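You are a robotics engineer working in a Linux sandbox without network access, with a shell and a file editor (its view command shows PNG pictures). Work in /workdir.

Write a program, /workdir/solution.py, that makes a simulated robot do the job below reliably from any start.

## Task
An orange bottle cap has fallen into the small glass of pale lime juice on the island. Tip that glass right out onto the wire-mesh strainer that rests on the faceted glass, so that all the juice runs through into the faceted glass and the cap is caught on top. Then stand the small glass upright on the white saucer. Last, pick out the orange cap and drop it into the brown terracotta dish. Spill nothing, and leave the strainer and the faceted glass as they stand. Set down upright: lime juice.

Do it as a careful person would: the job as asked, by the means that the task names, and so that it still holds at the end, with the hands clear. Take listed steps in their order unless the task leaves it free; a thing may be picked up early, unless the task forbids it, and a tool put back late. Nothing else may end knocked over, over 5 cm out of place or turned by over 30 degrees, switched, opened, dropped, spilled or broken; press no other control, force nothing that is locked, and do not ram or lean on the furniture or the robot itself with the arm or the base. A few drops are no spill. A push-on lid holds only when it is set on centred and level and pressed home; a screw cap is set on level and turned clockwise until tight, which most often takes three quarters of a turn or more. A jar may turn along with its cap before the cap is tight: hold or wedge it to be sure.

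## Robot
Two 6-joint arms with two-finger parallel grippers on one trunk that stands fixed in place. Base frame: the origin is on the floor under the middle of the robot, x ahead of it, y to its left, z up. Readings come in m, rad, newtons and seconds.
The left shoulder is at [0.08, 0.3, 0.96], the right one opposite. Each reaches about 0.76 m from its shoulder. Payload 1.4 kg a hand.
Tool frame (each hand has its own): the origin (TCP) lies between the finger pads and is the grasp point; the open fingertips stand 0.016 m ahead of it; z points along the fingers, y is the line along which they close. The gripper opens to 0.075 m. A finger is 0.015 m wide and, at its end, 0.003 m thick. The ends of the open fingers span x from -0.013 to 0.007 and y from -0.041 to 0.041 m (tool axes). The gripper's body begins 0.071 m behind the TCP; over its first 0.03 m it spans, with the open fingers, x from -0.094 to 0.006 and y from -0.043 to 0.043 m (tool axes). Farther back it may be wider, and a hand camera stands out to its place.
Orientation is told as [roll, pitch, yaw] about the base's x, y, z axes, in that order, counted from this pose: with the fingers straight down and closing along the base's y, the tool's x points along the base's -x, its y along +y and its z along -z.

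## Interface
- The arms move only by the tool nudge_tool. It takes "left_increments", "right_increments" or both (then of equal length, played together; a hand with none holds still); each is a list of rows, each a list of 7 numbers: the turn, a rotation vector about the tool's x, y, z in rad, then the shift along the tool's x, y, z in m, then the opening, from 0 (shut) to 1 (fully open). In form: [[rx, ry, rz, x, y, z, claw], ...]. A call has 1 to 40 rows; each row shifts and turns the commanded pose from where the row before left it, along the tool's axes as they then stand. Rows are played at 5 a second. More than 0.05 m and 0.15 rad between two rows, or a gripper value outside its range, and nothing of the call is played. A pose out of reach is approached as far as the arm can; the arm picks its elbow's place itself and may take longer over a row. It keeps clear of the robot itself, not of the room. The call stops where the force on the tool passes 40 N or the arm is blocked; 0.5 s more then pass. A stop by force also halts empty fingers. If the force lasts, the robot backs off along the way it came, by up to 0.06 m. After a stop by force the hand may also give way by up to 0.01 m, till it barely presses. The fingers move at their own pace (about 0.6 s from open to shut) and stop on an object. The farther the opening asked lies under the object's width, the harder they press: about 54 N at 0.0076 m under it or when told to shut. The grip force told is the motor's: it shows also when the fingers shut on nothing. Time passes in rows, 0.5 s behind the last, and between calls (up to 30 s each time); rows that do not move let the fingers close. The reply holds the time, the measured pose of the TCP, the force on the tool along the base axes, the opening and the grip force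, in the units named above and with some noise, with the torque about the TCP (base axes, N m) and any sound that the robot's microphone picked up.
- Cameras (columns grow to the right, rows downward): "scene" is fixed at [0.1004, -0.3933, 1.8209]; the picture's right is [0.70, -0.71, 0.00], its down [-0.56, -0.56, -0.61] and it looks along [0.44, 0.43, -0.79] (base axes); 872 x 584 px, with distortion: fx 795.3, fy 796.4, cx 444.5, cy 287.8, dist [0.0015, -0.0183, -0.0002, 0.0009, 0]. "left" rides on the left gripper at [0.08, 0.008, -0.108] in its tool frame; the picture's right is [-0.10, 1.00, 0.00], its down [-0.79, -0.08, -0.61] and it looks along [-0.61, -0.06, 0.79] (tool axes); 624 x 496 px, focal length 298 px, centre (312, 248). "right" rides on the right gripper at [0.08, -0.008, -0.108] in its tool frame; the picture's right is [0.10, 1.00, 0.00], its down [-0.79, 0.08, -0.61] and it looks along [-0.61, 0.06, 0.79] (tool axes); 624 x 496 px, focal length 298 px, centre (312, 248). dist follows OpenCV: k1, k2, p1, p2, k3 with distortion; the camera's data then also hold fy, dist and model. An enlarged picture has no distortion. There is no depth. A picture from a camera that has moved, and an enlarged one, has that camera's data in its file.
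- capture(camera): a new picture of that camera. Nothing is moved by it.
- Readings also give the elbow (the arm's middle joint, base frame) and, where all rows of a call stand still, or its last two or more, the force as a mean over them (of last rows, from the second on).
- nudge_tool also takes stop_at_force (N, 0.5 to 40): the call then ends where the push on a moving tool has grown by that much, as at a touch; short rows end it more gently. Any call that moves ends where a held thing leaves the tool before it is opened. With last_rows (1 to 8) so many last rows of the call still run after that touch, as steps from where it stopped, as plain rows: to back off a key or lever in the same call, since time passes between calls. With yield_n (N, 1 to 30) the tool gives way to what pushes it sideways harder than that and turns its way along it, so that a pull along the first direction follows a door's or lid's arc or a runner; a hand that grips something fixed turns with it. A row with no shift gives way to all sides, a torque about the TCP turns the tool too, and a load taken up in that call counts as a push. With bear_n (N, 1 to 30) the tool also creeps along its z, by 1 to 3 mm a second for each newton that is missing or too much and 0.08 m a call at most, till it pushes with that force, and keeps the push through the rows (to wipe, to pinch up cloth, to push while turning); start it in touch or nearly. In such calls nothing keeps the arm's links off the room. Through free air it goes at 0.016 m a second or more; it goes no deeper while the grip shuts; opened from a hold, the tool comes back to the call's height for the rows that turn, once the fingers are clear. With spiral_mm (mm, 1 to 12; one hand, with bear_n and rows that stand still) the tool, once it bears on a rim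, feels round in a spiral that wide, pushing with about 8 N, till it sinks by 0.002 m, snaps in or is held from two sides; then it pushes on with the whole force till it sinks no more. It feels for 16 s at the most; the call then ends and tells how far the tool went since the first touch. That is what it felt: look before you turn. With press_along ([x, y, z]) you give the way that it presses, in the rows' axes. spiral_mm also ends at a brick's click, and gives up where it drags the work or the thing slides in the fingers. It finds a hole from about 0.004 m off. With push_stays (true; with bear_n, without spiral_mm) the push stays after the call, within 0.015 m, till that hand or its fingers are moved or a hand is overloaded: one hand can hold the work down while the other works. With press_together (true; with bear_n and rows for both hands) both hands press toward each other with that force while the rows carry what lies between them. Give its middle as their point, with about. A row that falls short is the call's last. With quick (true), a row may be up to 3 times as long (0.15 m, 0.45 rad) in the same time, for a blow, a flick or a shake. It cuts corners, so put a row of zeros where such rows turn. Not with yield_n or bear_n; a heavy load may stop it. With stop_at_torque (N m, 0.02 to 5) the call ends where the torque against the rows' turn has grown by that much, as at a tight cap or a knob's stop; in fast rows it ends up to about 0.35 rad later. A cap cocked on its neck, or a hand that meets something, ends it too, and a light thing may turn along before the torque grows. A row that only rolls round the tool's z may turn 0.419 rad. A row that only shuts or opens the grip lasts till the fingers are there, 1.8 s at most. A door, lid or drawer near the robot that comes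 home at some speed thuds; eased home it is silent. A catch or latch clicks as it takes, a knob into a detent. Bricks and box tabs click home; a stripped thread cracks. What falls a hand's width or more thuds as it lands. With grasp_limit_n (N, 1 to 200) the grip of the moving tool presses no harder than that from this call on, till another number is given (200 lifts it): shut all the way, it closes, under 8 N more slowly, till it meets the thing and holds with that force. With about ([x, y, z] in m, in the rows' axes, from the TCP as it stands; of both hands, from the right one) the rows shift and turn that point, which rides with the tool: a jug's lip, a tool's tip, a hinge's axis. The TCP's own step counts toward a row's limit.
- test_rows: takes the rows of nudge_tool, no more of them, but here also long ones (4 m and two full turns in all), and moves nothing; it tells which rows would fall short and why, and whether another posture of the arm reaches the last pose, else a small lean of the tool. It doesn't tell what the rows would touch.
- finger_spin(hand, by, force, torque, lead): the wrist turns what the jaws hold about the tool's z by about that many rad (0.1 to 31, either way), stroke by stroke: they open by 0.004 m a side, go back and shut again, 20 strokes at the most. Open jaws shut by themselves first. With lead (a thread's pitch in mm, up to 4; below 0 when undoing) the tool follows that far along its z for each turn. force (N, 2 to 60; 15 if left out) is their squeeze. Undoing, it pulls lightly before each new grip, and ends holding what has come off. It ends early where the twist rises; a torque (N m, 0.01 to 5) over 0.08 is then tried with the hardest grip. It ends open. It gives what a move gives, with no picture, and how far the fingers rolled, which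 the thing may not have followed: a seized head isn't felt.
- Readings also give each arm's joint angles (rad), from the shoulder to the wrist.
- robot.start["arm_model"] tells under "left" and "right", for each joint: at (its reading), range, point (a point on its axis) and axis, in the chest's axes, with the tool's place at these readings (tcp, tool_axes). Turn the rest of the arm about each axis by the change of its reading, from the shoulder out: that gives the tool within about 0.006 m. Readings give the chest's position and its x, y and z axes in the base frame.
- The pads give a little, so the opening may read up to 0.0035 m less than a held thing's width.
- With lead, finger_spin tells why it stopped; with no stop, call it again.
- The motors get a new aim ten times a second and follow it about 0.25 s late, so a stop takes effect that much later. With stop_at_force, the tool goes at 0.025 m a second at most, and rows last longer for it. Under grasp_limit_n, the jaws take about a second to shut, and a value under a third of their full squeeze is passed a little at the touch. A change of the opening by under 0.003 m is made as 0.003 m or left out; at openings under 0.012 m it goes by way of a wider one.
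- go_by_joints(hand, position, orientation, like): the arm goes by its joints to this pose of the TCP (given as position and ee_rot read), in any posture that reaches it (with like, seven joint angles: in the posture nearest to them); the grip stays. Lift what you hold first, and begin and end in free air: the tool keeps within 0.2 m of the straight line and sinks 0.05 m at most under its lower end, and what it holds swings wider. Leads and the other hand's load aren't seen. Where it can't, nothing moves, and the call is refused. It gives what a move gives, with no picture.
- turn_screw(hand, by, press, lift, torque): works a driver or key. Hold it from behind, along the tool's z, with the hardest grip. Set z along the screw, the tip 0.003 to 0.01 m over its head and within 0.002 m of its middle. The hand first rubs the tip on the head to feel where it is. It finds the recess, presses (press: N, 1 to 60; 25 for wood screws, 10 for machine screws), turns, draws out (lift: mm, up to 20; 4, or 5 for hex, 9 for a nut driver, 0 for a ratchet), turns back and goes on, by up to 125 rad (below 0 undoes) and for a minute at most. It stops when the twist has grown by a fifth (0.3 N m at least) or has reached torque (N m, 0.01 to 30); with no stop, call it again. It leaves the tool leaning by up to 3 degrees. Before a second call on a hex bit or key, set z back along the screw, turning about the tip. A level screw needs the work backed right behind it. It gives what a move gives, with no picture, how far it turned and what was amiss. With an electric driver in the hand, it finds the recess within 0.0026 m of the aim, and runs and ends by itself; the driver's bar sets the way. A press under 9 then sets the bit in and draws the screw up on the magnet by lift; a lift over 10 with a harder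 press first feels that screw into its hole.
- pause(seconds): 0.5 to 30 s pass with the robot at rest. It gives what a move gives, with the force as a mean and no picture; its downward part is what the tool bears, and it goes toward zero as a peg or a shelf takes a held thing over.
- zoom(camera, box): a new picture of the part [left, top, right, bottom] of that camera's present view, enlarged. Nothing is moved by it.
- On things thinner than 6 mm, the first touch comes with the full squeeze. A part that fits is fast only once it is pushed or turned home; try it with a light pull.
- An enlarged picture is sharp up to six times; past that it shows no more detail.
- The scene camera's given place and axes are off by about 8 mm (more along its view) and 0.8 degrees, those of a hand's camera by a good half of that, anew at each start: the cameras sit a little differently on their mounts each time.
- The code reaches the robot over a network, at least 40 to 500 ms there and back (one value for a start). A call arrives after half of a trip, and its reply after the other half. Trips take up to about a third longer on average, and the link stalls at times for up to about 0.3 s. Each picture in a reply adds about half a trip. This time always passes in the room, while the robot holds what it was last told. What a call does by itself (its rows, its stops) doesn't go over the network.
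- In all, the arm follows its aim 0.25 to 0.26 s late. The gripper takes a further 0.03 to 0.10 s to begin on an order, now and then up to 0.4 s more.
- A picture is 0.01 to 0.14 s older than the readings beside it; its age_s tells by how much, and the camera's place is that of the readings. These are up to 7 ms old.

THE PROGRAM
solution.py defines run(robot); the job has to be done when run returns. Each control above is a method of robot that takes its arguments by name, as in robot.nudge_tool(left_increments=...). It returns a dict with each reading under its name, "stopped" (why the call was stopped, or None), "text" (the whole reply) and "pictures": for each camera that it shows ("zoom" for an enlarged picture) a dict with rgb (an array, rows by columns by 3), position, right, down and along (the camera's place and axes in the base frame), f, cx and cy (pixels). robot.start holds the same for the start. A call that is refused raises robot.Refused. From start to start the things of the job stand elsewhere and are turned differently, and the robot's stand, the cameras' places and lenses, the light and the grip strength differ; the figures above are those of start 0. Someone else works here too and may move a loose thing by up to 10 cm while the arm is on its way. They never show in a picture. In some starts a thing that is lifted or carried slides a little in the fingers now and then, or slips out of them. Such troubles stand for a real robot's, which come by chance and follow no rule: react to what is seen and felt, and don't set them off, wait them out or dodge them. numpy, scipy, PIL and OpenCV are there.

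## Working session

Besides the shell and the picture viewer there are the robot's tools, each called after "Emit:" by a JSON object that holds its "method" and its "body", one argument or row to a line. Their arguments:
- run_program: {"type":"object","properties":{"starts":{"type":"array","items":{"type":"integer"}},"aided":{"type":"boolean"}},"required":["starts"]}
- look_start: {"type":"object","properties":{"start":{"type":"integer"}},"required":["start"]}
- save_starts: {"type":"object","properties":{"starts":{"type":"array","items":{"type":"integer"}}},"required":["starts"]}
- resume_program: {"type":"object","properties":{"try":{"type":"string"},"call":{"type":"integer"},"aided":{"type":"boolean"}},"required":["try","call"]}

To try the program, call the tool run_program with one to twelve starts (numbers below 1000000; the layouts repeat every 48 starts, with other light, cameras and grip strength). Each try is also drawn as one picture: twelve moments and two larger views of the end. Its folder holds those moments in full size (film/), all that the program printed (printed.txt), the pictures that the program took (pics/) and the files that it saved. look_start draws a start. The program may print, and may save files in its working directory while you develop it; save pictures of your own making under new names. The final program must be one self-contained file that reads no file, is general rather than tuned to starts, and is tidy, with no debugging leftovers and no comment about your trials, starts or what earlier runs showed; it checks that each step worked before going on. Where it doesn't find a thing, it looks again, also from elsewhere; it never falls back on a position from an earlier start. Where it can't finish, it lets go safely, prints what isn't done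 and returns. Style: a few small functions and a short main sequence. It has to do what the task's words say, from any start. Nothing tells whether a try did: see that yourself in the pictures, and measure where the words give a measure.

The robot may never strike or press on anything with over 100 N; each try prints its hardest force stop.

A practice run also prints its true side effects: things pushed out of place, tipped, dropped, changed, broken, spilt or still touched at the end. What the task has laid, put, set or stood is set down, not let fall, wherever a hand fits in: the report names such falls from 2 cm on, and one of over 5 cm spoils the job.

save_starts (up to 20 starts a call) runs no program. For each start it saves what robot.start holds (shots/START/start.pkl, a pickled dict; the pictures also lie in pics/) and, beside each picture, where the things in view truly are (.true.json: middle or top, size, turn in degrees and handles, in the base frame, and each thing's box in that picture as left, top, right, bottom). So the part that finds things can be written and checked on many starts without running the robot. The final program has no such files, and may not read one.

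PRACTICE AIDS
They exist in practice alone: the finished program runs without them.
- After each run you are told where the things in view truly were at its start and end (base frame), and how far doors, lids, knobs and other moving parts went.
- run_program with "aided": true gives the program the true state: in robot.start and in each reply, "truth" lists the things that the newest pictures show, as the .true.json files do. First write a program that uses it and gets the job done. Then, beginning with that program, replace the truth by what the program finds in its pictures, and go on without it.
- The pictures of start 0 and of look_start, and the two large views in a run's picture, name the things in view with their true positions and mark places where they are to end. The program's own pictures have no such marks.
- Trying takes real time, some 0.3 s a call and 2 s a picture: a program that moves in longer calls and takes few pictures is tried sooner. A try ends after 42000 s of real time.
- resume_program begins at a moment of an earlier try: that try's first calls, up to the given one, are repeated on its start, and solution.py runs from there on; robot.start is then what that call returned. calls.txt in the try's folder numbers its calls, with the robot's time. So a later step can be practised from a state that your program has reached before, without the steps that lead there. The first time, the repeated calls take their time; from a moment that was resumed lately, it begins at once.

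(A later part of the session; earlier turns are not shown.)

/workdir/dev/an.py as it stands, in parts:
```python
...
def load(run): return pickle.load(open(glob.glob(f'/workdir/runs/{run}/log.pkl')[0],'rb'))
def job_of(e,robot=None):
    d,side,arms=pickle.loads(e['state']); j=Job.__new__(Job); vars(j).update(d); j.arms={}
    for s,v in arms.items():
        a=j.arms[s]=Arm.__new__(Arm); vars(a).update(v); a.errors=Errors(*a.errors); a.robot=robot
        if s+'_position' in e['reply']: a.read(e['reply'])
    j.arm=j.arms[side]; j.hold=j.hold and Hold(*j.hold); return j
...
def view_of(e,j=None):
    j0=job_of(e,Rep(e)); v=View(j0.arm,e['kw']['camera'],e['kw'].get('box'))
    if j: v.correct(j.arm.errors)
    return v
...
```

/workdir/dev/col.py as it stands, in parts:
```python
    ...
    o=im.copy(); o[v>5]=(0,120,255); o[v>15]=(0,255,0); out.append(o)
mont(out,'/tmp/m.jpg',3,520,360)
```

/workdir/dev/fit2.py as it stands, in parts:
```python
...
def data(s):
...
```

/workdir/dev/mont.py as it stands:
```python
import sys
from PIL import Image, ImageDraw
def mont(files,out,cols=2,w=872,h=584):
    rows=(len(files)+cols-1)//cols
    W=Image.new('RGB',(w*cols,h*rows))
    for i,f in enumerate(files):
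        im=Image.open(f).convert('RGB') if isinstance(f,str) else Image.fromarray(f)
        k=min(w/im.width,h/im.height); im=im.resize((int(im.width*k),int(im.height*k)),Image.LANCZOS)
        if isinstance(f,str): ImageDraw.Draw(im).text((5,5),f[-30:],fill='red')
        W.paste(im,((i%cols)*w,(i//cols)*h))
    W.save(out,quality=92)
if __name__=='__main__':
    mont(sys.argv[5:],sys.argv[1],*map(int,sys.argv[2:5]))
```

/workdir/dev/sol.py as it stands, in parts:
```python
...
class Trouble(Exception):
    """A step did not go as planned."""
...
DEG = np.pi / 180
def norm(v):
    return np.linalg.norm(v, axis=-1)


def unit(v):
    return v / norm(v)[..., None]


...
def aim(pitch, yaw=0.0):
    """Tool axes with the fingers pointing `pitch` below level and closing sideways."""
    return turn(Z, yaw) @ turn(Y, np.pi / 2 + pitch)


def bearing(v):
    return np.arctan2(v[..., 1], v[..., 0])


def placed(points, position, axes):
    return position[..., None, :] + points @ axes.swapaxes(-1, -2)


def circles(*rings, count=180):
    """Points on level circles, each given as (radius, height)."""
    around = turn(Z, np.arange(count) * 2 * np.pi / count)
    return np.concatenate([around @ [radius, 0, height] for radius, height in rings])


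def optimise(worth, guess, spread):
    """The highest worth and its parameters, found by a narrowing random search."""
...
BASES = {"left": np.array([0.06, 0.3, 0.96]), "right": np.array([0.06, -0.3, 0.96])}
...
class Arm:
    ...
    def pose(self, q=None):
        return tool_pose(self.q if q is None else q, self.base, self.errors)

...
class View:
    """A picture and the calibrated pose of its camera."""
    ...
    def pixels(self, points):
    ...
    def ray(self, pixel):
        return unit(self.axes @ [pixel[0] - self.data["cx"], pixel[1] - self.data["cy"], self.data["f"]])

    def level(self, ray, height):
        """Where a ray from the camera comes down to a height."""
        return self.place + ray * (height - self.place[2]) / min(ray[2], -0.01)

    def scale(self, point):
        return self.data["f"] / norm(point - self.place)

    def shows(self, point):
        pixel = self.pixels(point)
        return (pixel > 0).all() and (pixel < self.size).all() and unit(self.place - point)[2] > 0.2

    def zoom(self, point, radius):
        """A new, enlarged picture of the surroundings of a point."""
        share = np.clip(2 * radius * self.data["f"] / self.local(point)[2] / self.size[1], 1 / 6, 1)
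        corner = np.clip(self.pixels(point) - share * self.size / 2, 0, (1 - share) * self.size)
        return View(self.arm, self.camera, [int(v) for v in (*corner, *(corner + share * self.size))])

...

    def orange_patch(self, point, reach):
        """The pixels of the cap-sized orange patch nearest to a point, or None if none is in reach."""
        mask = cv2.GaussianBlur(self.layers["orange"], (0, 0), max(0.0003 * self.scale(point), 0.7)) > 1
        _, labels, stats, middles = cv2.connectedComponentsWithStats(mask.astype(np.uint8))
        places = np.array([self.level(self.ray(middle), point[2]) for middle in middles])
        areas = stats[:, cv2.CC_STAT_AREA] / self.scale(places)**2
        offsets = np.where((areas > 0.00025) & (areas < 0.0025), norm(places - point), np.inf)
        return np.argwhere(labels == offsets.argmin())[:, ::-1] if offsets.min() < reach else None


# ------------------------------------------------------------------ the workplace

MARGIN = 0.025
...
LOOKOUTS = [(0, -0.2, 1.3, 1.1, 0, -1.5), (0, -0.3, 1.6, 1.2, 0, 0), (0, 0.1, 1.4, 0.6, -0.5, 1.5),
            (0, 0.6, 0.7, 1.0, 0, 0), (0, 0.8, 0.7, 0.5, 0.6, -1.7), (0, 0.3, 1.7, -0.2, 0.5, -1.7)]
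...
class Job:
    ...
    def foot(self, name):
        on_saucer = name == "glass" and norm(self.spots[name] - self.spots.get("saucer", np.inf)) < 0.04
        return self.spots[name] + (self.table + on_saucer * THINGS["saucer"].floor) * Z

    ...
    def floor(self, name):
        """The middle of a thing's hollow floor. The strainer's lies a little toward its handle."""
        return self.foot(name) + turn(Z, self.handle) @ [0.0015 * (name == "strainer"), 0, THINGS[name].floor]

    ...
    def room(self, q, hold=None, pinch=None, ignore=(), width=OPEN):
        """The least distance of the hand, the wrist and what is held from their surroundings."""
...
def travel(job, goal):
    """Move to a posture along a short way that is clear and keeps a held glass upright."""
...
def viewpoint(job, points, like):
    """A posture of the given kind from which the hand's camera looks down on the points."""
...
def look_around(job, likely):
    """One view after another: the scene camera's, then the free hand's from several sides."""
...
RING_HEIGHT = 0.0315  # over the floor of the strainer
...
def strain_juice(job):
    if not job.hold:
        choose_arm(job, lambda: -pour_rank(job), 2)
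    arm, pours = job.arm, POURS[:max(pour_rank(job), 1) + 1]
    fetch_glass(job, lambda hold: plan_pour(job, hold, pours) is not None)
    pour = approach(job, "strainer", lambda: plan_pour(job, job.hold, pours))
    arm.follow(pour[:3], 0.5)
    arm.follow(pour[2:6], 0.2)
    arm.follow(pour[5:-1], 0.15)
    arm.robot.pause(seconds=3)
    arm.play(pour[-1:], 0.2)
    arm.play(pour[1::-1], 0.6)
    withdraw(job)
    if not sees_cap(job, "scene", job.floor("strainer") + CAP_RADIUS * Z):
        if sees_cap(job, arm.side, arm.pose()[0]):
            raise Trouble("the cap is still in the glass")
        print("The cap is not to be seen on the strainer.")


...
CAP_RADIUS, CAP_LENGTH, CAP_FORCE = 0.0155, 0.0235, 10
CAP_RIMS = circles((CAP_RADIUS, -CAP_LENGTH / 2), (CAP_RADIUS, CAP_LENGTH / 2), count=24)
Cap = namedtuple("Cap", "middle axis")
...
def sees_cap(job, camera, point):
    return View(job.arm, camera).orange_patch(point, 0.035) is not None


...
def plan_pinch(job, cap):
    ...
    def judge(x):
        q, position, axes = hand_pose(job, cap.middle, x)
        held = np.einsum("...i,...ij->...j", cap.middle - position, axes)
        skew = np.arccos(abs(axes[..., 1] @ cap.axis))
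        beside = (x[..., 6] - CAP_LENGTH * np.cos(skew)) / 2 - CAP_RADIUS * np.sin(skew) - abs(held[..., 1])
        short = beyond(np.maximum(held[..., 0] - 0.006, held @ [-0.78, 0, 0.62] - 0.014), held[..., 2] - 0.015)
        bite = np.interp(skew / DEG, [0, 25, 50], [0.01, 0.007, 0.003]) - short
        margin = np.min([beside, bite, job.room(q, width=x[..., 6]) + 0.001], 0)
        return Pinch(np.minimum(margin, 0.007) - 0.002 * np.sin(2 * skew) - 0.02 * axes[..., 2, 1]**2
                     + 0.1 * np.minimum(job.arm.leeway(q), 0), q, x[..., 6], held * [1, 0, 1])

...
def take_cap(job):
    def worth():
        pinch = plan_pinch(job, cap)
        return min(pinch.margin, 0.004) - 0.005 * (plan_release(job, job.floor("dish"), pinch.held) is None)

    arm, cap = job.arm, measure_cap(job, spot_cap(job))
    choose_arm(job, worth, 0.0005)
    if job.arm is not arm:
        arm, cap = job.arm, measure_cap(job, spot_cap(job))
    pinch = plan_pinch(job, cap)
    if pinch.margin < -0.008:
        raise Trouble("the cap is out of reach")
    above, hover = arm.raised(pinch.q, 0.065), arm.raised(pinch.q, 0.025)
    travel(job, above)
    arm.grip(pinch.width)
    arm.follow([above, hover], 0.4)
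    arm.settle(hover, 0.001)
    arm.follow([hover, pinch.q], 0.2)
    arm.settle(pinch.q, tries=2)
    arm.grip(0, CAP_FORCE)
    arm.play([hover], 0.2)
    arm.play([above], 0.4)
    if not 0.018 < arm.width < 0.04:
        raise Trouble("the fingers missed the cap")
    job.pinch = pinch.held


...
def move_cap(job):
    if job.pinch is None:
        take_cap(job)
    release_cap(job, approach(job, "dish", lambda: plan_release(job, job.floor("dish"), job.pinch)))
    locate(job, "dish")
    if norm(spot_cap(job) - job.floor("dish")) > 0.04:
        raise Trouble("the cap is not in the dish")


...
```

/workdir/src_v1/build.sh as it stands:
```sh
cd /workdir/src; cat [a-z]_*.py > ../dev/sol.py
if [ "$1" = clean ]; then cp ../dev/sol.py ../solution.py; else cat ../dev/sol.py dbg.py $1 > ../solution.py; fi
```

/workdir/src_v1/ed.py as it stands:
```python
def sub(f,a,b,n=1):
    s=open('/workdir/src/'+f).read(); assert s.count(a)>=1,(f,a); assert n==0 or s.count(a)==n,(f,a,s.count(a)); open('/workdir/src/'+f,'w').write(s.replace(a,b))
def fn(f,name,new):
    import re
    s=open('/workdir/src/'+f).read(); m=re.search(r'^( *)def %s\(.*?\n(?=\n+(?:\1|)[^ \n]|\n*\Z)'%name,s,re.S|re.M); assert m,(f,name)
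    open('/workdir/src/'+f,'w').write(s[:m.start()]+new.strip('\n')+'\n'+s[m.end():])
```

```bash
cd /workdir/dev; cat ../runs/016_start9/dbg.txt; python3 an.py 016_start9 | tail -32
```

```text
[88 166s] spot_cap [] [ 6.2  5.4 77. ] 0.0s
[97 178s] measure_cap [] at [ 6.5  7.3 76.7] axis 122 el 0 true [ 7.  7. 77.] axis 130 tilt 90 0.7s
[97 178s] plan_pinch [] left margin 0.4 w 49.6 held [ 8.5 -0.  14.1] pitch 23 tilt -1 skew 89 0.7s
[97 178s] plan_pinch [] right margin 5.0 w 34.0 held [ 3.7  0.  19.8] pitch 55 tilt 0 skew 0 0.7s
[101 186s] search ['strainer'] True 1.4s
[103 186s] search ['glass'] True 1.5s
[105 186s] search ['saucer'] True 1.2s
[107 186s] search ['dish'] True 1.2s
[109 202s] adjust [] (7, 0.9, 0.28) 0.1s
[112 209s] adjust [] (11, 1.8, 0.41) 0.1s
[114 214s] adjust [] (14, 1.5, 0.41) 0.1s
[116 219s] adjust [] (17, 1.5, 0.45) 0.1s
[119 226s] adjust [] (20, 1.6, 0.45) 0.1s
[121 229s] adjust [] (23, 1.8, 0.52) 0.1s
[121 229s] adjust [] (23, 2.0, 0.69) 0.2s
[121 229s] adjust [] (23, 2.1, 0.67) 0.1s
[121 229s] calibrate [] ('left', '[ -2.2   4.    8.2 -45.6  14.6 -27.7   2.6  -5.7  -0.    3.8  -0.1   1.7  -6.6 -12.4  -8.4  -8.2  -1.8 -16.1  -5.2   6.5   7.5]', '0.9145 edge 0.262 0 hdl 36') 8.5s
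[122 229s] spot_cap [] [ 4.9  6.  77. ] 0.0s
[130 238s] measure_cap [] at [ 6.   5.6 79.5] axis 178 el 65 true [ 7.  7. 77.] axis 130 tilt 90 0.6s
[130 238s] plan_pinch [] left margin 2.9 w 57.0 held [ 5.6 -0.   3.2] pitch 25 tilt -8 skew 89 0.7s
[139 258s] take_cap [] 0.0284 13.5s
[142 265s] still_there ['dish'] True 0.0s
[149 280s] release_cap [] None 0.1s
[151 280s] search ['dish'] True 0.3s
[152 280s] spot_cap [] [-3.2 11.3 77. ] 0.0s
[158 290s] recover [] None 0.1s
[161 290s] search ['strainer'] True 0.3s
[162 290s] spot_cap [] [ 3.   2.9 77. ] 0.0s
[173 306s] measure_cap [] at [ 5.2  1.9 76.3] axis 103 el 70 true [ 5.  3. 77.] axis 132 tilt 90 0.5s
[173 306s] plan_pinch [] left margin -0.9 w 32.4 held [ 9.4  0.  14.1] pitch 26 tilt 1 skew 84 0.7s
[173 306s] plan_pinch [] right margin 2.6 w 38.9 held [ 5.8  0.  14.8] pitch 57 tilt -7 skew 86 0.7s
[173 306s] plan_pinch [] left margin -0.9 w 32.4 held [ 9.4  0.  14.1] pitch 26 tilt 1 skew 84 0.7s
[184 326s] take_cap [] 0.031 4.3s
[190 336s] still_there ['dish'] True 0.0s
[195 349s] release_cap [] None 0.1s
[197 349s] search ['dish'] True 0.2s
[223 409s] spot_cap TROUBLE the cap is nowhere to be seen
[229 420s] recover [] None 0.1s
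[253 477s] spot_cap TROUBLE the cap is nowhere to be seen
[253 477s] take_cap TROUBLE the cap is nowhere to be seen
203 361s settle/play w74.9 G [ 144 -175   42] tilt 0 cap [ 95 406  17] 180
205 365s travel/play w74.9 G [ 144 -175   42] tilt 0 cap [ 95 406  17] 180
206 366s settle/play w74.9 G [ 144 -175   42] tilt 0 cap [ 95 406  17] 180
208 372s travel/play w74.9 G [ 144 -175   42] tilt 0 cap [ 95 406  17] 180
210 380s travel/play w74.9 G [ 144 -175   42] tilt 0 cap [ 95 406  17] 180
211 381s settle/play w74.9 G [ 144 -175   42] tilt 0 cap [ 95 406  17] 180
213 386s travel/play w74.9 G [ 144 -175   42] tilt 0 cap [ 95 406  17] 180
214 387s settle/play w74.9 G [ 144 -175   42] tilt 0 cap [ 95 406  17] 180
216 391s travel/play w74.9 G [ 144 -175   42] tilt 0 cap [ 95 406  17] 180
218 400s travel/play w74.9 G [ 144 -175   42] tilt 0 cap [ 95 406  17] 180
219 401s settle/play w74.9 G [ 144 -175   42] tilt 0 cap [ 95 406  17] 180
221 408s travel/play w74.9 G [ 144 -175   42] tilt 0 cap [ 95 406  17] 180
222 409s settle/play w74.9 G [ 144 -175   42] tilt 0 cap [ 95 406  17] 180
224 411s attemp/recove w74.9 G [ 144 -175   42] tilt 0 cap [ 95 406  17] 180
225 412s recove/grip w74.9 G [ 144 -175   42] tilt 0 cap [ 95 406  17] 180
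226 414s recove/play w74.9 G [ 144 -175   42] tilt 0 cap [ 95 406  17] 180
227 415s recove/grip w74.9 G [ 144 -175   42] tilt 0 cap [ 95 406  17] 180
228 419s travel/play w74.9 G [ 144 -175   42] tilt 0 cap [ 95 406  17] 180
229 420s settle/play w74.9 G [ 144 -175   42] tilt 0 cap [ 95 406  17] 180
232 422s travel/play w74.9 G [ 144 -175   42] tilt 0 cap [ 95 406  17] 180
233 422s settle/play w74.9 G [ 144 -175   42] tilt 0 cap [ 95 406  17] 180
235 431s travel/play w74.9 G [ 144 -175   42] tilt 0 cap [ 95 406  17] 180
236 432s settle/play w74.9 G [ 144 -175   42] tilt 0 cap [ 95 406  17] 180
238 436s travel/play w74.9 G [ 144 -175   42] tilt 0 cap [ 95 406  17] 180
240 442s travel/play w74.9 G [ 144 -175   42] tilt 0 cap [ 95 406  17] 180
242 450s travel/play w74.9 G [ 144 -175   42] tilt 0 cap [ 95 406  17] 180
244 455s travel/play w74.9 G [ 144 -175   42] tilt 0 cap [ 95 406  17] 180
246 459s travel/play w74.9 G [ 144 -175   42] tilt 0 cap [ 95 406  17] 180
247 460s settle/play w74.9 G [ 144 -175   42] tilt 0 cap [ 95 406  17] 180
249 469s travel/play w74.9 G [ 144 -175   42] tilt 0 cap [ 95 406  17] 180
251 476s travel/play w74.9 G [ 144 -175   42] tilt 0 cap [ 95 406  17] 180
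252 477s settle/play w74.9 G [ 144 -175   42] tilt 0 cap [ 95 406  17] 180
```

```bash
cd /workdir/dev; cat > an8.py <<'E'
from an import *
def trace(run,a=0,b=9999):
    L=load(run); TR={}; F0=None
    for i,e in enumerate(L):
        TR.update(e['truth']); j=job_of(e); T=e['truth']
        if F0 is None and 'faceted glass' in TR: F0=np.array(TR['faceted glass']['centre'])-0.045*Z
        if not a<=e['n']<=b or e['call'] in('capture','zoom'): continue
        p,R=j.arm.pose(); I=lambda v:','.join('%d'%x for x in (v*1e3).round())
        print(e['n'],e['stack'][-2][:6],'w%.1f'%(j.arm.width*1e3),'tcp',I(p-j.foot('strainer')),*['%s %s t%d y%d'%(k[:3],I(T[k]['centre']-F0),T[k]['tilt'],T[k]['yaw']) for k in('bottle cap','tea strainer','faceted glass') if k in T])
if __name__=='__main__': trace(sys.argv[1],*map(int,sys.argv[2:]))
E
python3 an8.py 016_start9 131 140;python3 an8.py 016_start9 177 184; cat > zm.py <<'E'
from an import *
from mont import mont
# zm.py run:call ... : pictures with the orange mask outlined
out=[]; C={}
for a in sys.argv[1:]:
    run,ns=a.split(':'); L=load(run)
    for n in map(int,ns.split(',')):
        e=next(e for e in L if e['n']>=n and e['call'] in('zoom','capture')); v=view_of(e); im=v.data['rgb'].copy()
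        cv2.drawContours(im,cv2.findContours((cv2.GaussianBlur(v.layers['orange'],(0,0),1)>1).astype(np.uint8),cv2.RETR_LIST,cv2.CHAIN_APPROX_NONE)[0],-1,(0,255,0))
        cv2.putText(im,'%s %d'%(run[9:],e['n']),(5,25),0,.8,(255,0,0),2); out.append(im)
mont(out,'/tmp/m.jpg',4,400,300)
E
python3 -c "
from an import *
print([e['n'] for e in load('016_start9') if e['call']=='zoom'])"; python3 zm.py 016_start9:124,127,130,164,169,173,197,207
```

```text
131 travel w74.9 tcp 4,18,145 bot 7,7,77 t90 y-140 tea 40,29,91 t14 y-142 fac 0,0,45 t0 y-82
132 take_c w57.1 tcp 7,19,136 bot 7,7,77 t90 y-140 tea 40,29,91 t14 y-142 fac 0,0,45 t0 y-82
133 follow w57.1 tcp 8,17,109 bot 7,7,77 t90 y-140 tea 40,29,91 t14 y-142 fac 0,0,45 t0 y-82
134 follow w57.1 tcp 10,16,86 bot 7,6,77 t90 y-141 tea 40,28,91 t14 y-143 fac 0,0,45 t0 y-82
135 settle w57.1 tcp 9,15,86 bot 6,6,77 t90 y-141 tea 40,28,91 t14 y-143 fac 0,0,45 t0 y-82
136 settle w57.1 tcp 12,14,85 bot 6,6,77 t90 y-141 tea 39,28,91 t14 y-143 fac 0,0,45 t0 y-82
137 take_c w44.2 tcp 11,13,87 bot 5,10,81 t97 y-132 tea 39,28,94 t18 y-147 fac -1,-3,45 t2 y-82
138 take_c w41.9 tcp 4,20,94 bot -3,18,85 t101 y-122 tea 31,33,100 t24 y-152 fac -8,5,47 t4 y-85
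139 take_c w28.4 tcp 7,19,150 bot -1,10,77 t90 y-138 tea 38,22,91 t14 y-160 fac -6,8,45 t0 y-84
140 travel w0.0 tcp 71,417,105 bot -1,11,77 t90 y-138 tea 38,22,91 t14 y-160 fac -6,8,45 t0 y-84
177 follow w32.3 tcp -2,10,111 bot -1,11,77 t90 y-138 tea 38,22,91 t14 y-160 fac -6,8,45 t0 y-84
178 settle w32.3 tcp -1,11,115 bot -1,11,77 t90 y-138 tea 38,22,91 t14 y-160 fac -6,8,45 t0 y-84
179 follow w32.3 tcp 3,7,95 bot 2,7,79 t72 y-144 tea 41,20,94 t23 y-159 fac -6,8,45 t0 y-84
180 settle w32.3 tcp 2,9,95 bot 0,9,78 t72 y-148 tea 42,20,94 t23 y-161 fac -6,8,45 t0 y-84
181 settle w32.3 tcp 2,8,92 bot 1,9,79 t66 y-153 tea 43,23,95 t30 y-157 fac -6,8,45 t0 y-84
182 take_c w31.0 tcp 3,7,90 bot 1,9,80 t64 y-159 tea 43,23,95 t32 y-156 fac -6,8,45 t0 y-84
183 take_c w31.0 tcp -4,12,119 bot -3,14,104 t68 y-158 tea 43,25,91 t14 y-161 fac -6,8,45 t0 y-84
184 take_c w31.0 tcp -5,12,138 bot -7,15,125 t65 y-158 tea 43,25,91 t14 y-161 fac -6,8,45 t0 y-84
[90, 93, 97, 101, 103, 105, 107, 124, 127, 130, 142, 151, 161, 164, 170, 173, 190, 197]
```

View /tmp/m.jpg

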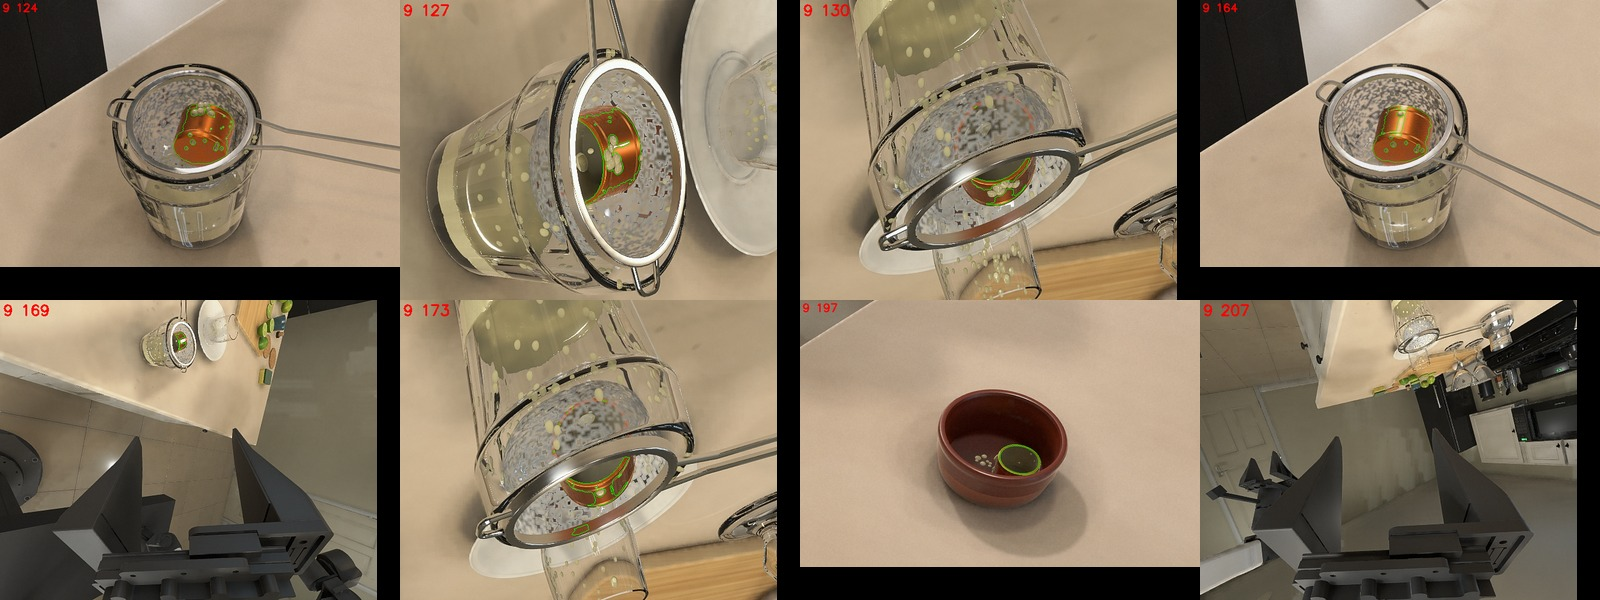

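```bash
cd /workdir/src; python3 - <<'E'
from ed import *
fn('c_view.py','orange_patch','''
    def orange_patch(self, point, reach):
        """The corners of the cap-sized orange patch nearest to a point, or None if none is in reach."""
        def offset(hull):
            place = self.level(self.ray(hull.mean(0)), point[2])
            return norm(place - point) if 0.00025 < cv2.contourArea(hull) / self.scale(place)**2 < 0.002 else np.inf

        mask = cv2.GaussianBlur(self.layers["orange"], (0, 0), max(0.0002 * self.scale(point), 0.5)) > 1
        contours = cv2.findContours(mask.astype(np.uint8), cv2.RETR_LIST, cv2.CHAIN_APPROX_SIMPLE)[0]
        hulls = [cv2.convexHull(contour)[:, 0] for contour in contours if len(contour) > 8]
        return min((hull for hull in hulls if offset(hull) < reach), key=offset, default=None)
''')
fn('g_cap.py','sees_cap','''
def cap_near(view, point):
    """Roughly where a close-up of a point shows the cap, or None."""
    if view.shows(point):
        view = view.zoom(point, 0.06)
        if (patch := view.orange_patch(point, 0.04)) is not None:
            return view.level(view.ray(patch.mean(0)), point[2])
    return None
''')
fn('g_cap.py','spot_cap','''
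def spot_cap(job, first):
    """Roughly where the cap lies: in the thing named, in the strainer or the dish, or on the island."""
    likely = [job.floor(name) + CAP_RADIUS * Z for name in dict.fromkeys([first, "strainer", "dish"])]
    low = job.foot("strainer") + CAP_RADIUS * Z
    for view in look_around(job, likely[:1]):
        patch = view.orange_patch(low, 0.55)
        stray = [] if patch is None else [view.level(view.ray(patch.mean(0)), low[2])]
        for point in likely + [point for point in stray if norm(point - list(BASES.values())).min() < 0.72]:
            if (place := cap_near(view, point)) is not None:
                return place
    raise Trouble("the cap is nowhere to be seen")
''')
sub('g_cap.py','measure_cap(job, spot_cap(job))','measure_cap(job, spot_cap(job, "strainer"))',2); sub('g_cap.py','spot_cap(job) -','spot_cap(job, "dish") -')
sub('f_glass.py','''    if not sees_cap(job, "scene", job.floor("strainer") + CAP_RADIUS * Z):
        if sees_cap(job, arm.side, arm.pose()[0]):''','''    if cap_near(View(arm, "scene"), job.floor("strainer") + CAP_RADIUS * Z) is None:
        if (View(arm, arm.side).zoom(arm.pose()[0], 0.035).layers["orange"] > 1).mean() > 0.02:''')
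fn('g_cap.py','measure_cap','''
def fit_cap(job, views, guess):
    """The cap's middle and axis, fitted to its outlines, of which the strainer's ring may hide parts."""
    ring, sides = job.floor("strainer") + RING_HEIGHT * Z, circles((1, 0), count=32)[:, :2].T
    caught = guess[2] > job.table + 0.05
    outlines = []
    for view in views:
        if (patch := view.orange_patch(guess, 0.035)) is not None:
            crossings = np.array([view.level(view.ray(pixel), ring[2]) for pixel in patch[(patch @ sides).argmax(0)]])
            outlines.append((view, (patch @ sides).max(0), caught & (norm(crossings - ring) > 0.0275)))
    if not outlines:
        raise Trouble("the cap is not in plain view")

    def worth(x):
        rims = placed(CAP_RIMS, x[:, :3], aim(x[:, 3], x[:, 4]))
        cost = abs(rims[..., 2].min(1) - (job.floor("strainer")[2] if caught else job.table)) / 0.005
        for view, seen, hidden in outlines:
            gaps = ((view.pixels(rims) @ sides).max(1) - seen) / view.scale(guess)
            cost += (np.log1p(abs(gaps) / 0.0005) * np.where(gaps < 0, 2, ~hidden)).mean(1)
        return -cost - 0.1 * abs(np.sin(2 * x[:, 3]))

    x = optimise(worth, [*guess, 0, 0], [0.003, 0.003, 0.002, 0.8, 1.5])[1]
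    return Cap(x[:3], aim(*x[3:])[:, 2])


def measure_cap(job):
    guess = spot_cap(job, "strainer")
    scene = View(job.arm, "scene").zoom(guess, 0.06)
    travel(job, viewpoint(job, [guess], LOOKOUTS[4]))
    return fit_cap(job, [scene, View(job.arm, job.arm.side).zoom(guess, 0.06)], guess)
''')
sub('g_cap.py','measure_cap(job, spot_cap(job, "strainer"))','measure_cap(job)',2)
sub('g_cap.py','''        margin = np.min([beside, bite, job.room(q, width=x[..., 6]) + 0.001], 0)''','''        narrow = 0.031 - x[..., 6] / 2 - abs(held[..., 1])
        margin = np.min([beside, bite, narrow, job.room(q, width=x[..., 6]) + 0.001], 0)''')
E
sh build.sh; cd ../dev; cat > t4.py <<'E'
from an import *
import sol
# refit the cap on logged views
def fits(run):
    L=load(run); TR={}; V=[]
    for i,e in enumerate(L):
        TR.update(e['truth'])
        if e['call']=='zoom' and e['stack'][-2]=='measure_cap':
            V.append(e)
            if i+1==len(L) or not any(k['call']=='zoom' and k['stack'][-2]=='measure_cap' and k['kw']['camera']!='scene' for k in L[i+1:i+8]):
                j=job_of(e); views=[view_of(k) for k in V]; t=TR['bottle cap']; tr=(np.array(t['centre'])-TR['faceted glass']['centre']+0.045*Z)
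                g=j.foot('strainer')+tr+[.003,-.002,0]; o='%s %d true %s %d t%d'%(run[9:],e['n'],tr*1e3,(t['yaw']+90)%180,t['tilt'])
                for vs in (views,views[:1],views[1:2]):
                    try: c=fit_cap(j,vs,g); o+=' | %s %d el %d'%((c.middle-j.foot('strainer')-tr)*1e3,(bearing(c.axis)/DEG-t['yaw'])%180-90,np.arcsin(abs(c.axis[2]))/DEG)
                    except Trouble: o+=' | none'
                print(o,[round(np.arcsin(unit(v.place-g)[2])/DEG) for v in views]); V=[]
if __name__=='__main__':
    for r in sorted(glob.glob('../runs/'+sys.argv[1]+'*')): fits(r[8:])
E
python3 t4.py 016
```

```text
9 97 true [ 7.  7. 77.] 130 t90 | [-0.6  0.3 -0.2] -6 el 0 | [ 0.8 -0.   0.3] -5 el 1 | [-2.5  2.1  1.6] 5 el 8 [55, 54, 29]
9 130 true [ 7.  7. 77.] 130 t90 | [-2.1 -1.3  1. ] -4 el 5 | [ 0.4 -0.1  0.2] -5 el 1 | [-3.  -2.   0.6] -1 el 3 [55, 41, 21]
9 173 true [ 5.  3. 77.] 132 t90 | [ 0.2 -1.1 -0.8] -37 el 77 | [ 0.1 -1.1 -0.9] -79 el 78 | [-0.7  0.8  0.9] 0 el 4 [54, 42, 22]
```

Emit:
{"method": "run_program", "body": {
  "starts": [0,2,5,15,26,33,43,46],
  "aided": true
}}

```text
start 0: the program ran to its end; ended at 187 s after 100 calls; force stops 0; side effects: none; picture: runs/017_start0/film.png
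truly, at the start (base frame, m): lime juice glass middle [0.51, -0.292, 0.959], turned -95.0 degrees; faceted glass middle [0.495, -0.098, 0.968], turned 80.0 degrees; salt saucer top [0.676, -0.229, 0.929], turned -148.0 degrees; bottle cap middle [0.51, -0.292, 0.941], turned -95.0 degrees; terracotta dish middle [0.557, 0.186, 0.943], turned 131.0 degrees; tea strainer middle [0.45, -0.114, 1.014], turned 20.0 degrees; saucer middle [0.676, -0.229, 0.933], turned -148.0 degrees; top left island unit drawer middle [0.748, 0.47, 0.786], slid to 0.0 (shut 0.0, open 0.475); right middle island unit door middle [0.485, -0.233, 0.515], turned to 0.0 degrees (shut 0.0, open 108.0)
truly, at the end (base frame, m): lime juice glass middle [0.676, -0.229, 0.965], turned -90.0 degrees; faceted glass middle [0.495, -0.098, 0.968], turned 80.0 degrees; bottle cap middle [0.501, -0.098, 1.0], turned -134.0 degrees; terracotta dish middle [0.557, 0.186, 0.943], turned 131.0 degrees
truly, parts that move: top left island unit drawer slides from 0 (shut) to 475 (open) mm: 0 at the start, 0 to 0 on the way, 0 at the end; right middle island unit door turns from 0 (shut) to 108 (open) degrees: 0 at the start, 0 to 0 on the way, 0 at the end
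CRASH TypeError: <lambda>() takes 2 positional arguments but 3 were given

start 2: the program ran to its end; ended at 202 s after 105 calls; force stops 0; side effects: none; picture: runs/017_start2/film.png
truly, at the start (base frame, m): lime juice glass middle [0.527, -0.22, 0.953], turned -89.0 degrees; faceted glass middle [0.657, -0.013, 0.962], turned -64.0 degrees; salt saucer top [0.694, -0.176, 0.924], turned -88.0 degrees; terracotta dish middle [0.514, 0.2, 0.937], turned 175.0 degrees; saucer middle [0.694, -0.176, 0.927], turned -88.0 degrees; right middle island unit door middle [0.494, -0.165, 0.51], turned to 0.0 degrees (shut 0.0, open 108.0)
truly, at the end (base frame, m): lime juice glass middle [0.695, -0.176, 0.96], turned -91.0 degrees; faceted glass middle [0.657, -0.013, 0.962], turned -64.0 degrees; salt saucer top [0.694, -0.176, 0.924], turned -88.0 degrees; bottle cap middle [0.659, -0.021, 0.998], turned 157.0 degrees; terracotta dish middle [0.514, 0.2, 0.937], turned 175.0 degrees
truly, parts that move: right middle island unit door turns from 0 (shut) to 108 (open) degrees: 0 at the start, 0 to 0 on the way, 0 at the end; right island unit drawer slides from 0 (shut) to 475 (open) mm: 0 at the start, 0 to 0 on the way, 0 at the end
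CRASH TypeError: <lambda>() takes 2 positional arguments but 3 were given

start 5: the program ran to its end; ended at 238 s after 118 calls; force stops 0; side effects: none; picture: runs/017_start5/film.png
truly, at the start (base frame, m): lime juice glass middle [0.438, -0.275, 0.961], turned -95.0 degrees; faceted glass middle [0.451, 0.036, 0.97], turned 130.0 degrees; salt saucer top [0.592, -0.351, 0.931], turned 98.0 degrees; bottle cap middle [0.438, -0.275, 0.943], turned -95.0 degrees; terracotta dish middle [0.451, 0.223, 0.944], turned 6.0 degrees; tea strainer middle [0.434, -0.01, 1.016], turned 70.0 degrees; saucer middle [0.592, -0.351, 0.935], turned 98.0 degrees
truly, at the end (base frame, m): lime juice glass middle [0.592, -0.353, 0.967], turned -105.0 degrees; faceted glass middle [0.451, 0.036, 0.97], turned 130.0 degrees; salt saucer top [0.592, -0.351, 0.931], turned 98.0 degrees; bottle cap middle [0.456, 0.033, 1.002], turned 8.0 degrees; terracotta dish middle [0.451, 0.223, 0.944], turned 6.0 degrees
truly, parts that move: right middle island unit door turns from 0 (shut) to 108 (open) degrees: 0 at the start, 0 to 0 on the way, 0 at the end
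CRASH TypeError: <lambda>() takes 2 positional arguments but 3 were given

start 15: the program ran to its end; ended at 223 s after 137 calls; force stops 0; side effects: none; picture: runs/017_start15/film.png
truly, at the start (base frame, m): lime juice glass middle [0.517, -0.14, 0.953], turned -88.0 degrees; faceted glass middle [0.527, 0.037, 0.962], turned 137.0 degrees; salt saucer top [0.682, -0.226, 0.924], turned -103.0 degrees; bottle cap middle [0.517, -0.14, 0.935], turned -88.0 degrees; terracotta dish middle [0.604, 0.229, 0.937], turned 16.0 degrees; tea strainer middle [0.516, -0.01, 1.009], turned 77.0 degrees; saucer middle [0.682, -0.226, 0.927], turned -103.0 degrees; left middle island unit door middle [0.474, 0.203, 0.51], turned to 0.0 degrees (shut 0.0, open 108.0)
truly, at the end (base frame, m): lime juice glass middle [0.684, -0.226, 0.96], turned -149.0 degrees; faceted glass middle [0.527, 0.037, 0.962], turned 137.0 degrees; salt saucer top [0.682, -0.226, 0.924], turned -103.0 degrees; bottle cap middle [0.52, 0.038, 0.995], turned -162.0 degrees; terracotta dish middle [0.604, 0.229, 0.937], turned 16.0 degrees
truly, parts that move: left middle island unit door turns from 0 (shut) to 108 (open) degrees: 0 at the start, 0 to 0 on the way, 0 at the end; right middle island unit door turns from 0 (shut) to 108 (open) degrees: 0 at the start, 0 to 0 on the way, 0 at the end
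CRASH TypeError: <lambda>() takes 2 positional arguments but 3 were given

start 26: the program ran to its end; ended at 325 s after 164 calls; force stops 0; side effects: none; picture: runs/017_start26/film.png
truly, at the start (base frame, m): lime juice glass middle [0.566, -0.125, 0.949], turned -90.0 degrees; faceted glass middle [0.651, 0.14, 0.958], turned -63.0 degrees; salt saucer top [0.725, -0.262, 0.919], turned 72.0 degrees; terracotta dish middle [0.565, 0.341, 0.933], turned -84.0 degrees; tea strainer middle [0.677, 0.181, 1.004], turned -123.0 degrees; saucer middle [0.725, -0.262, 0.923], turned 72.0 degrees; right island unit drawer middle [0.731, -0.507, 0.776], slid to 0.0 (shut 0.0, open 0.475); left middle island unit door middle [0.538, 0.219, 0.505], turned to 0.0 degrees (shut 0.0, open 108.0)
truly, at the end (base frame, m): lime juice glass middle [0.727, -0.259, 0.955], turned -100.0 degrees; faceted glass middle [0.651, 0.14, 0.958], turned -63.0 degrees; salt saucer top [0.725, -0.262, 0.919], turned 72.0 degrees; bottle cap middle [0.659, 0.144, 0.99], turned -29.0 degrees; terracotta dish middle [0.565, 0.341, 0.933], turned -84.0 degrees
truly, parts that move: right island unit drawer slides from 0 (shut) to 475 (open) mm: 0 at the start, 0 to 0 on the way, 0 at the end; left middle island unit door turns from 0 (shut) to 108 (open) degrees: 0 at the start, 0 to 0 on the way, 0 at the end; right middle island unit door turns from 0 (shut) to 108 (open) degrees: 0 at the start, 0 to 0 on the way, 0 at the end
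CRASH TypeError: <lambda>() takes 2 positional arguments but 3 were given

start 33: the program ran to its end; ended at 180 s after 102 calls; force stops 0; side effects: none; picture: runs/017_start33/film.png
truly, at the start (base frame, m): lime juice glass middle [0.515, -0.296, 0.953], turned -96.0 degrees; faceted glass middle [0.639, -0.163, 0.962], turned 82.0 degrees; salt saucer top [0.656, -0.34, 0.923], turned 73.0 degrees; bottle cap middle [0.515, -0.296, 0.935], turned -96.0 degrees; terracotta dish middle [0.606, 0.208, 0.937], turned -164.0 degrees; saucer middle [0.656, -0.34, 0.927], turned 73.0 degrees; tea strainer middle [0.595, -0.181, 1.009], turned 22.0 degrees; top left island unit drawer middle [0.768, 0.461, 0.78], slid to 0.0 (shut 0.0, open 0.475); right middle island unit door middle [0.49, -0.237, 0.51], turned to 0.0 degrees (shut 0.0, open 108.0)
truly, at the end (base frame, m): lime juice glass middle [0.653, -0.339, 0.959], turned -106.0 degrees; faceted glass middle [0.639, -0.163, 0.962], turned 82.0 degrees; bottle cap middle [0.643, -0.161, 0.994], turned 15.0 degrees; terracotta dish middle [0.606, 0.208, 0.937], turned -164.0 degrees
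truly, parts that move: top left island unit drawer slides from 0 (shut) to 475 (open) mm: 0 at the start, 0 to 0 on the way, 0 at the end; right middle island unit door turns from 0 (shut) to 108 (open) degrees: 0 at the start, 0 to 0 on the way, 0 at the end
CRASH TypeError: <lambda>() takes 2 positional arguments but 3 were given

start 43: the program ran to its end; ended at 196 s after 113 calls; force stops 0; side effects: none; picture: runs/017_start43/film.png
truly, at the start (base frame, m): lime juice glass middle [0.556, -0.198, 0.953], turned -89.0 degrees; faceted glass middle [0.68, 0.01, 0.962], turned 156.0 degrees; salt saucer top [0.713, -0.307, 0.923], turned -141.0 degrees; bottle cap middle [0.556, -0.198, 0.934], turned -89.0 degrees; terracotta dish middle [0.534, 0.312, 0.936], turned 52.0 degrees; saucer middle [0.713, -0.307, 0.927], turned -141.0 degrees; tea strainer middle [0.685, -0.038, 1.008], turned 96.0 degrees; right middle island unit door middle [0.524, -0.143, 0.509], turned to 0.0 degrees (shut 0.0, open 108.0); right island unit drawer middle [0.73, -0.575, 0.78], slid to 0.0 (shut 0.0, open 0.475)
truly, at the end (base frame, m): lime juice glass middle [0.715, -0.307, 0.959], turned -112.0 degrees; faceted glass middle [0.68, 0.01, 0.962], turned 156.0 degrees; salt saucer top [0.713, -0.307, 0.923], turned -141.0 degrees; bottle cap middle [0.682, 0.005, 0.994], turned -137.0 degrees; terracotta dish middle [0.534, 0.312, 0.936], turned 52.0 degrees
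truly, parts that move: right middle island unit door turns from 0 (shut) to 108 (open) degrees: 0 at the start, 0 to 0 on the way, 0 at the end; right island unit drawer slides from 0 (shut) to 475 (open) mm: 0 at the start, 0 to 0 on the way, 0 at the end
CRASH TypeError: <lambda>() takes 2 positional arguments but 3 were given

start 46: the program ran to its end; ended at 188 s after 96 calls; force stops 0; side effects: none; picture: runs/017_start46/film.png
truly, at the start (base frame, m): lime juice glass middle [0.62, -0.208, 0.955], turned -86.0 degrees; faceted glass middle [0.575, -0.027, 0.964], turned -104.0 degrees; salt saucer top [0.781, -0.248, 0.925], turned -155.0 degrees; terracotta dish middle [0.645, 0.327, 0.938], turned 87.0 degrees; tea strainer middle [0.621, -0.014, 1.01], turned -164.0 degrees; saucer middle [0.781, -0.248, 0.929], turned -155.0 degrees; right middle island unit door middle [0.584, -0.155, 0.511], turned to 0.0 degrees (shut 0.0, open 108.0); left middle island unit door middle [0.562, 0.132, 0.511], turned to 0.0 degrees (shut 0.0, open 108.0); top left island unit drawer middle [0.727, 0.582, 0.781], slid to 0.0 (shut 0.0, open 0.475)
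truly, at the end (base frame, m): lime juice glass middle [0.768, -0.248, 0.961], turned -91.0 degrees; faceted glass middle [0.575, -0.027, 0.964], turned -104.0 degrees; salt saucer top [0.781, -0.248, 0.925], turned -155.0 degrees; bottle cap middle [0.574, -0.032, 0.996], turned -37.0 degrees; terracotta dish middle [0.645, 0.327, 0.938], turned 87.0 degrees
truly, parts that move: right middle island unit door turns from 0 (shut) to 108 (open) degrees: 0 at the start, 0 to 0 on the way, 0 at the end; left middle island unit door turns from 0 (shut) to 108 (open) degrees: 0 at the start, 0 to 0 on the way, 0 at the end; top left island unit drawer slides from 0 (shut) to 475 (open) mm: 0 at the start, 0 to 0 on the way, 0 at the end; right island unit drawer slides from 0 (shut) to 475 (open) mm: 0 at the start, 0 to 0 on the way, 0 at the end
CRASH TypeError: <lambda>() takes 2 positional arguments but 3 were given
```

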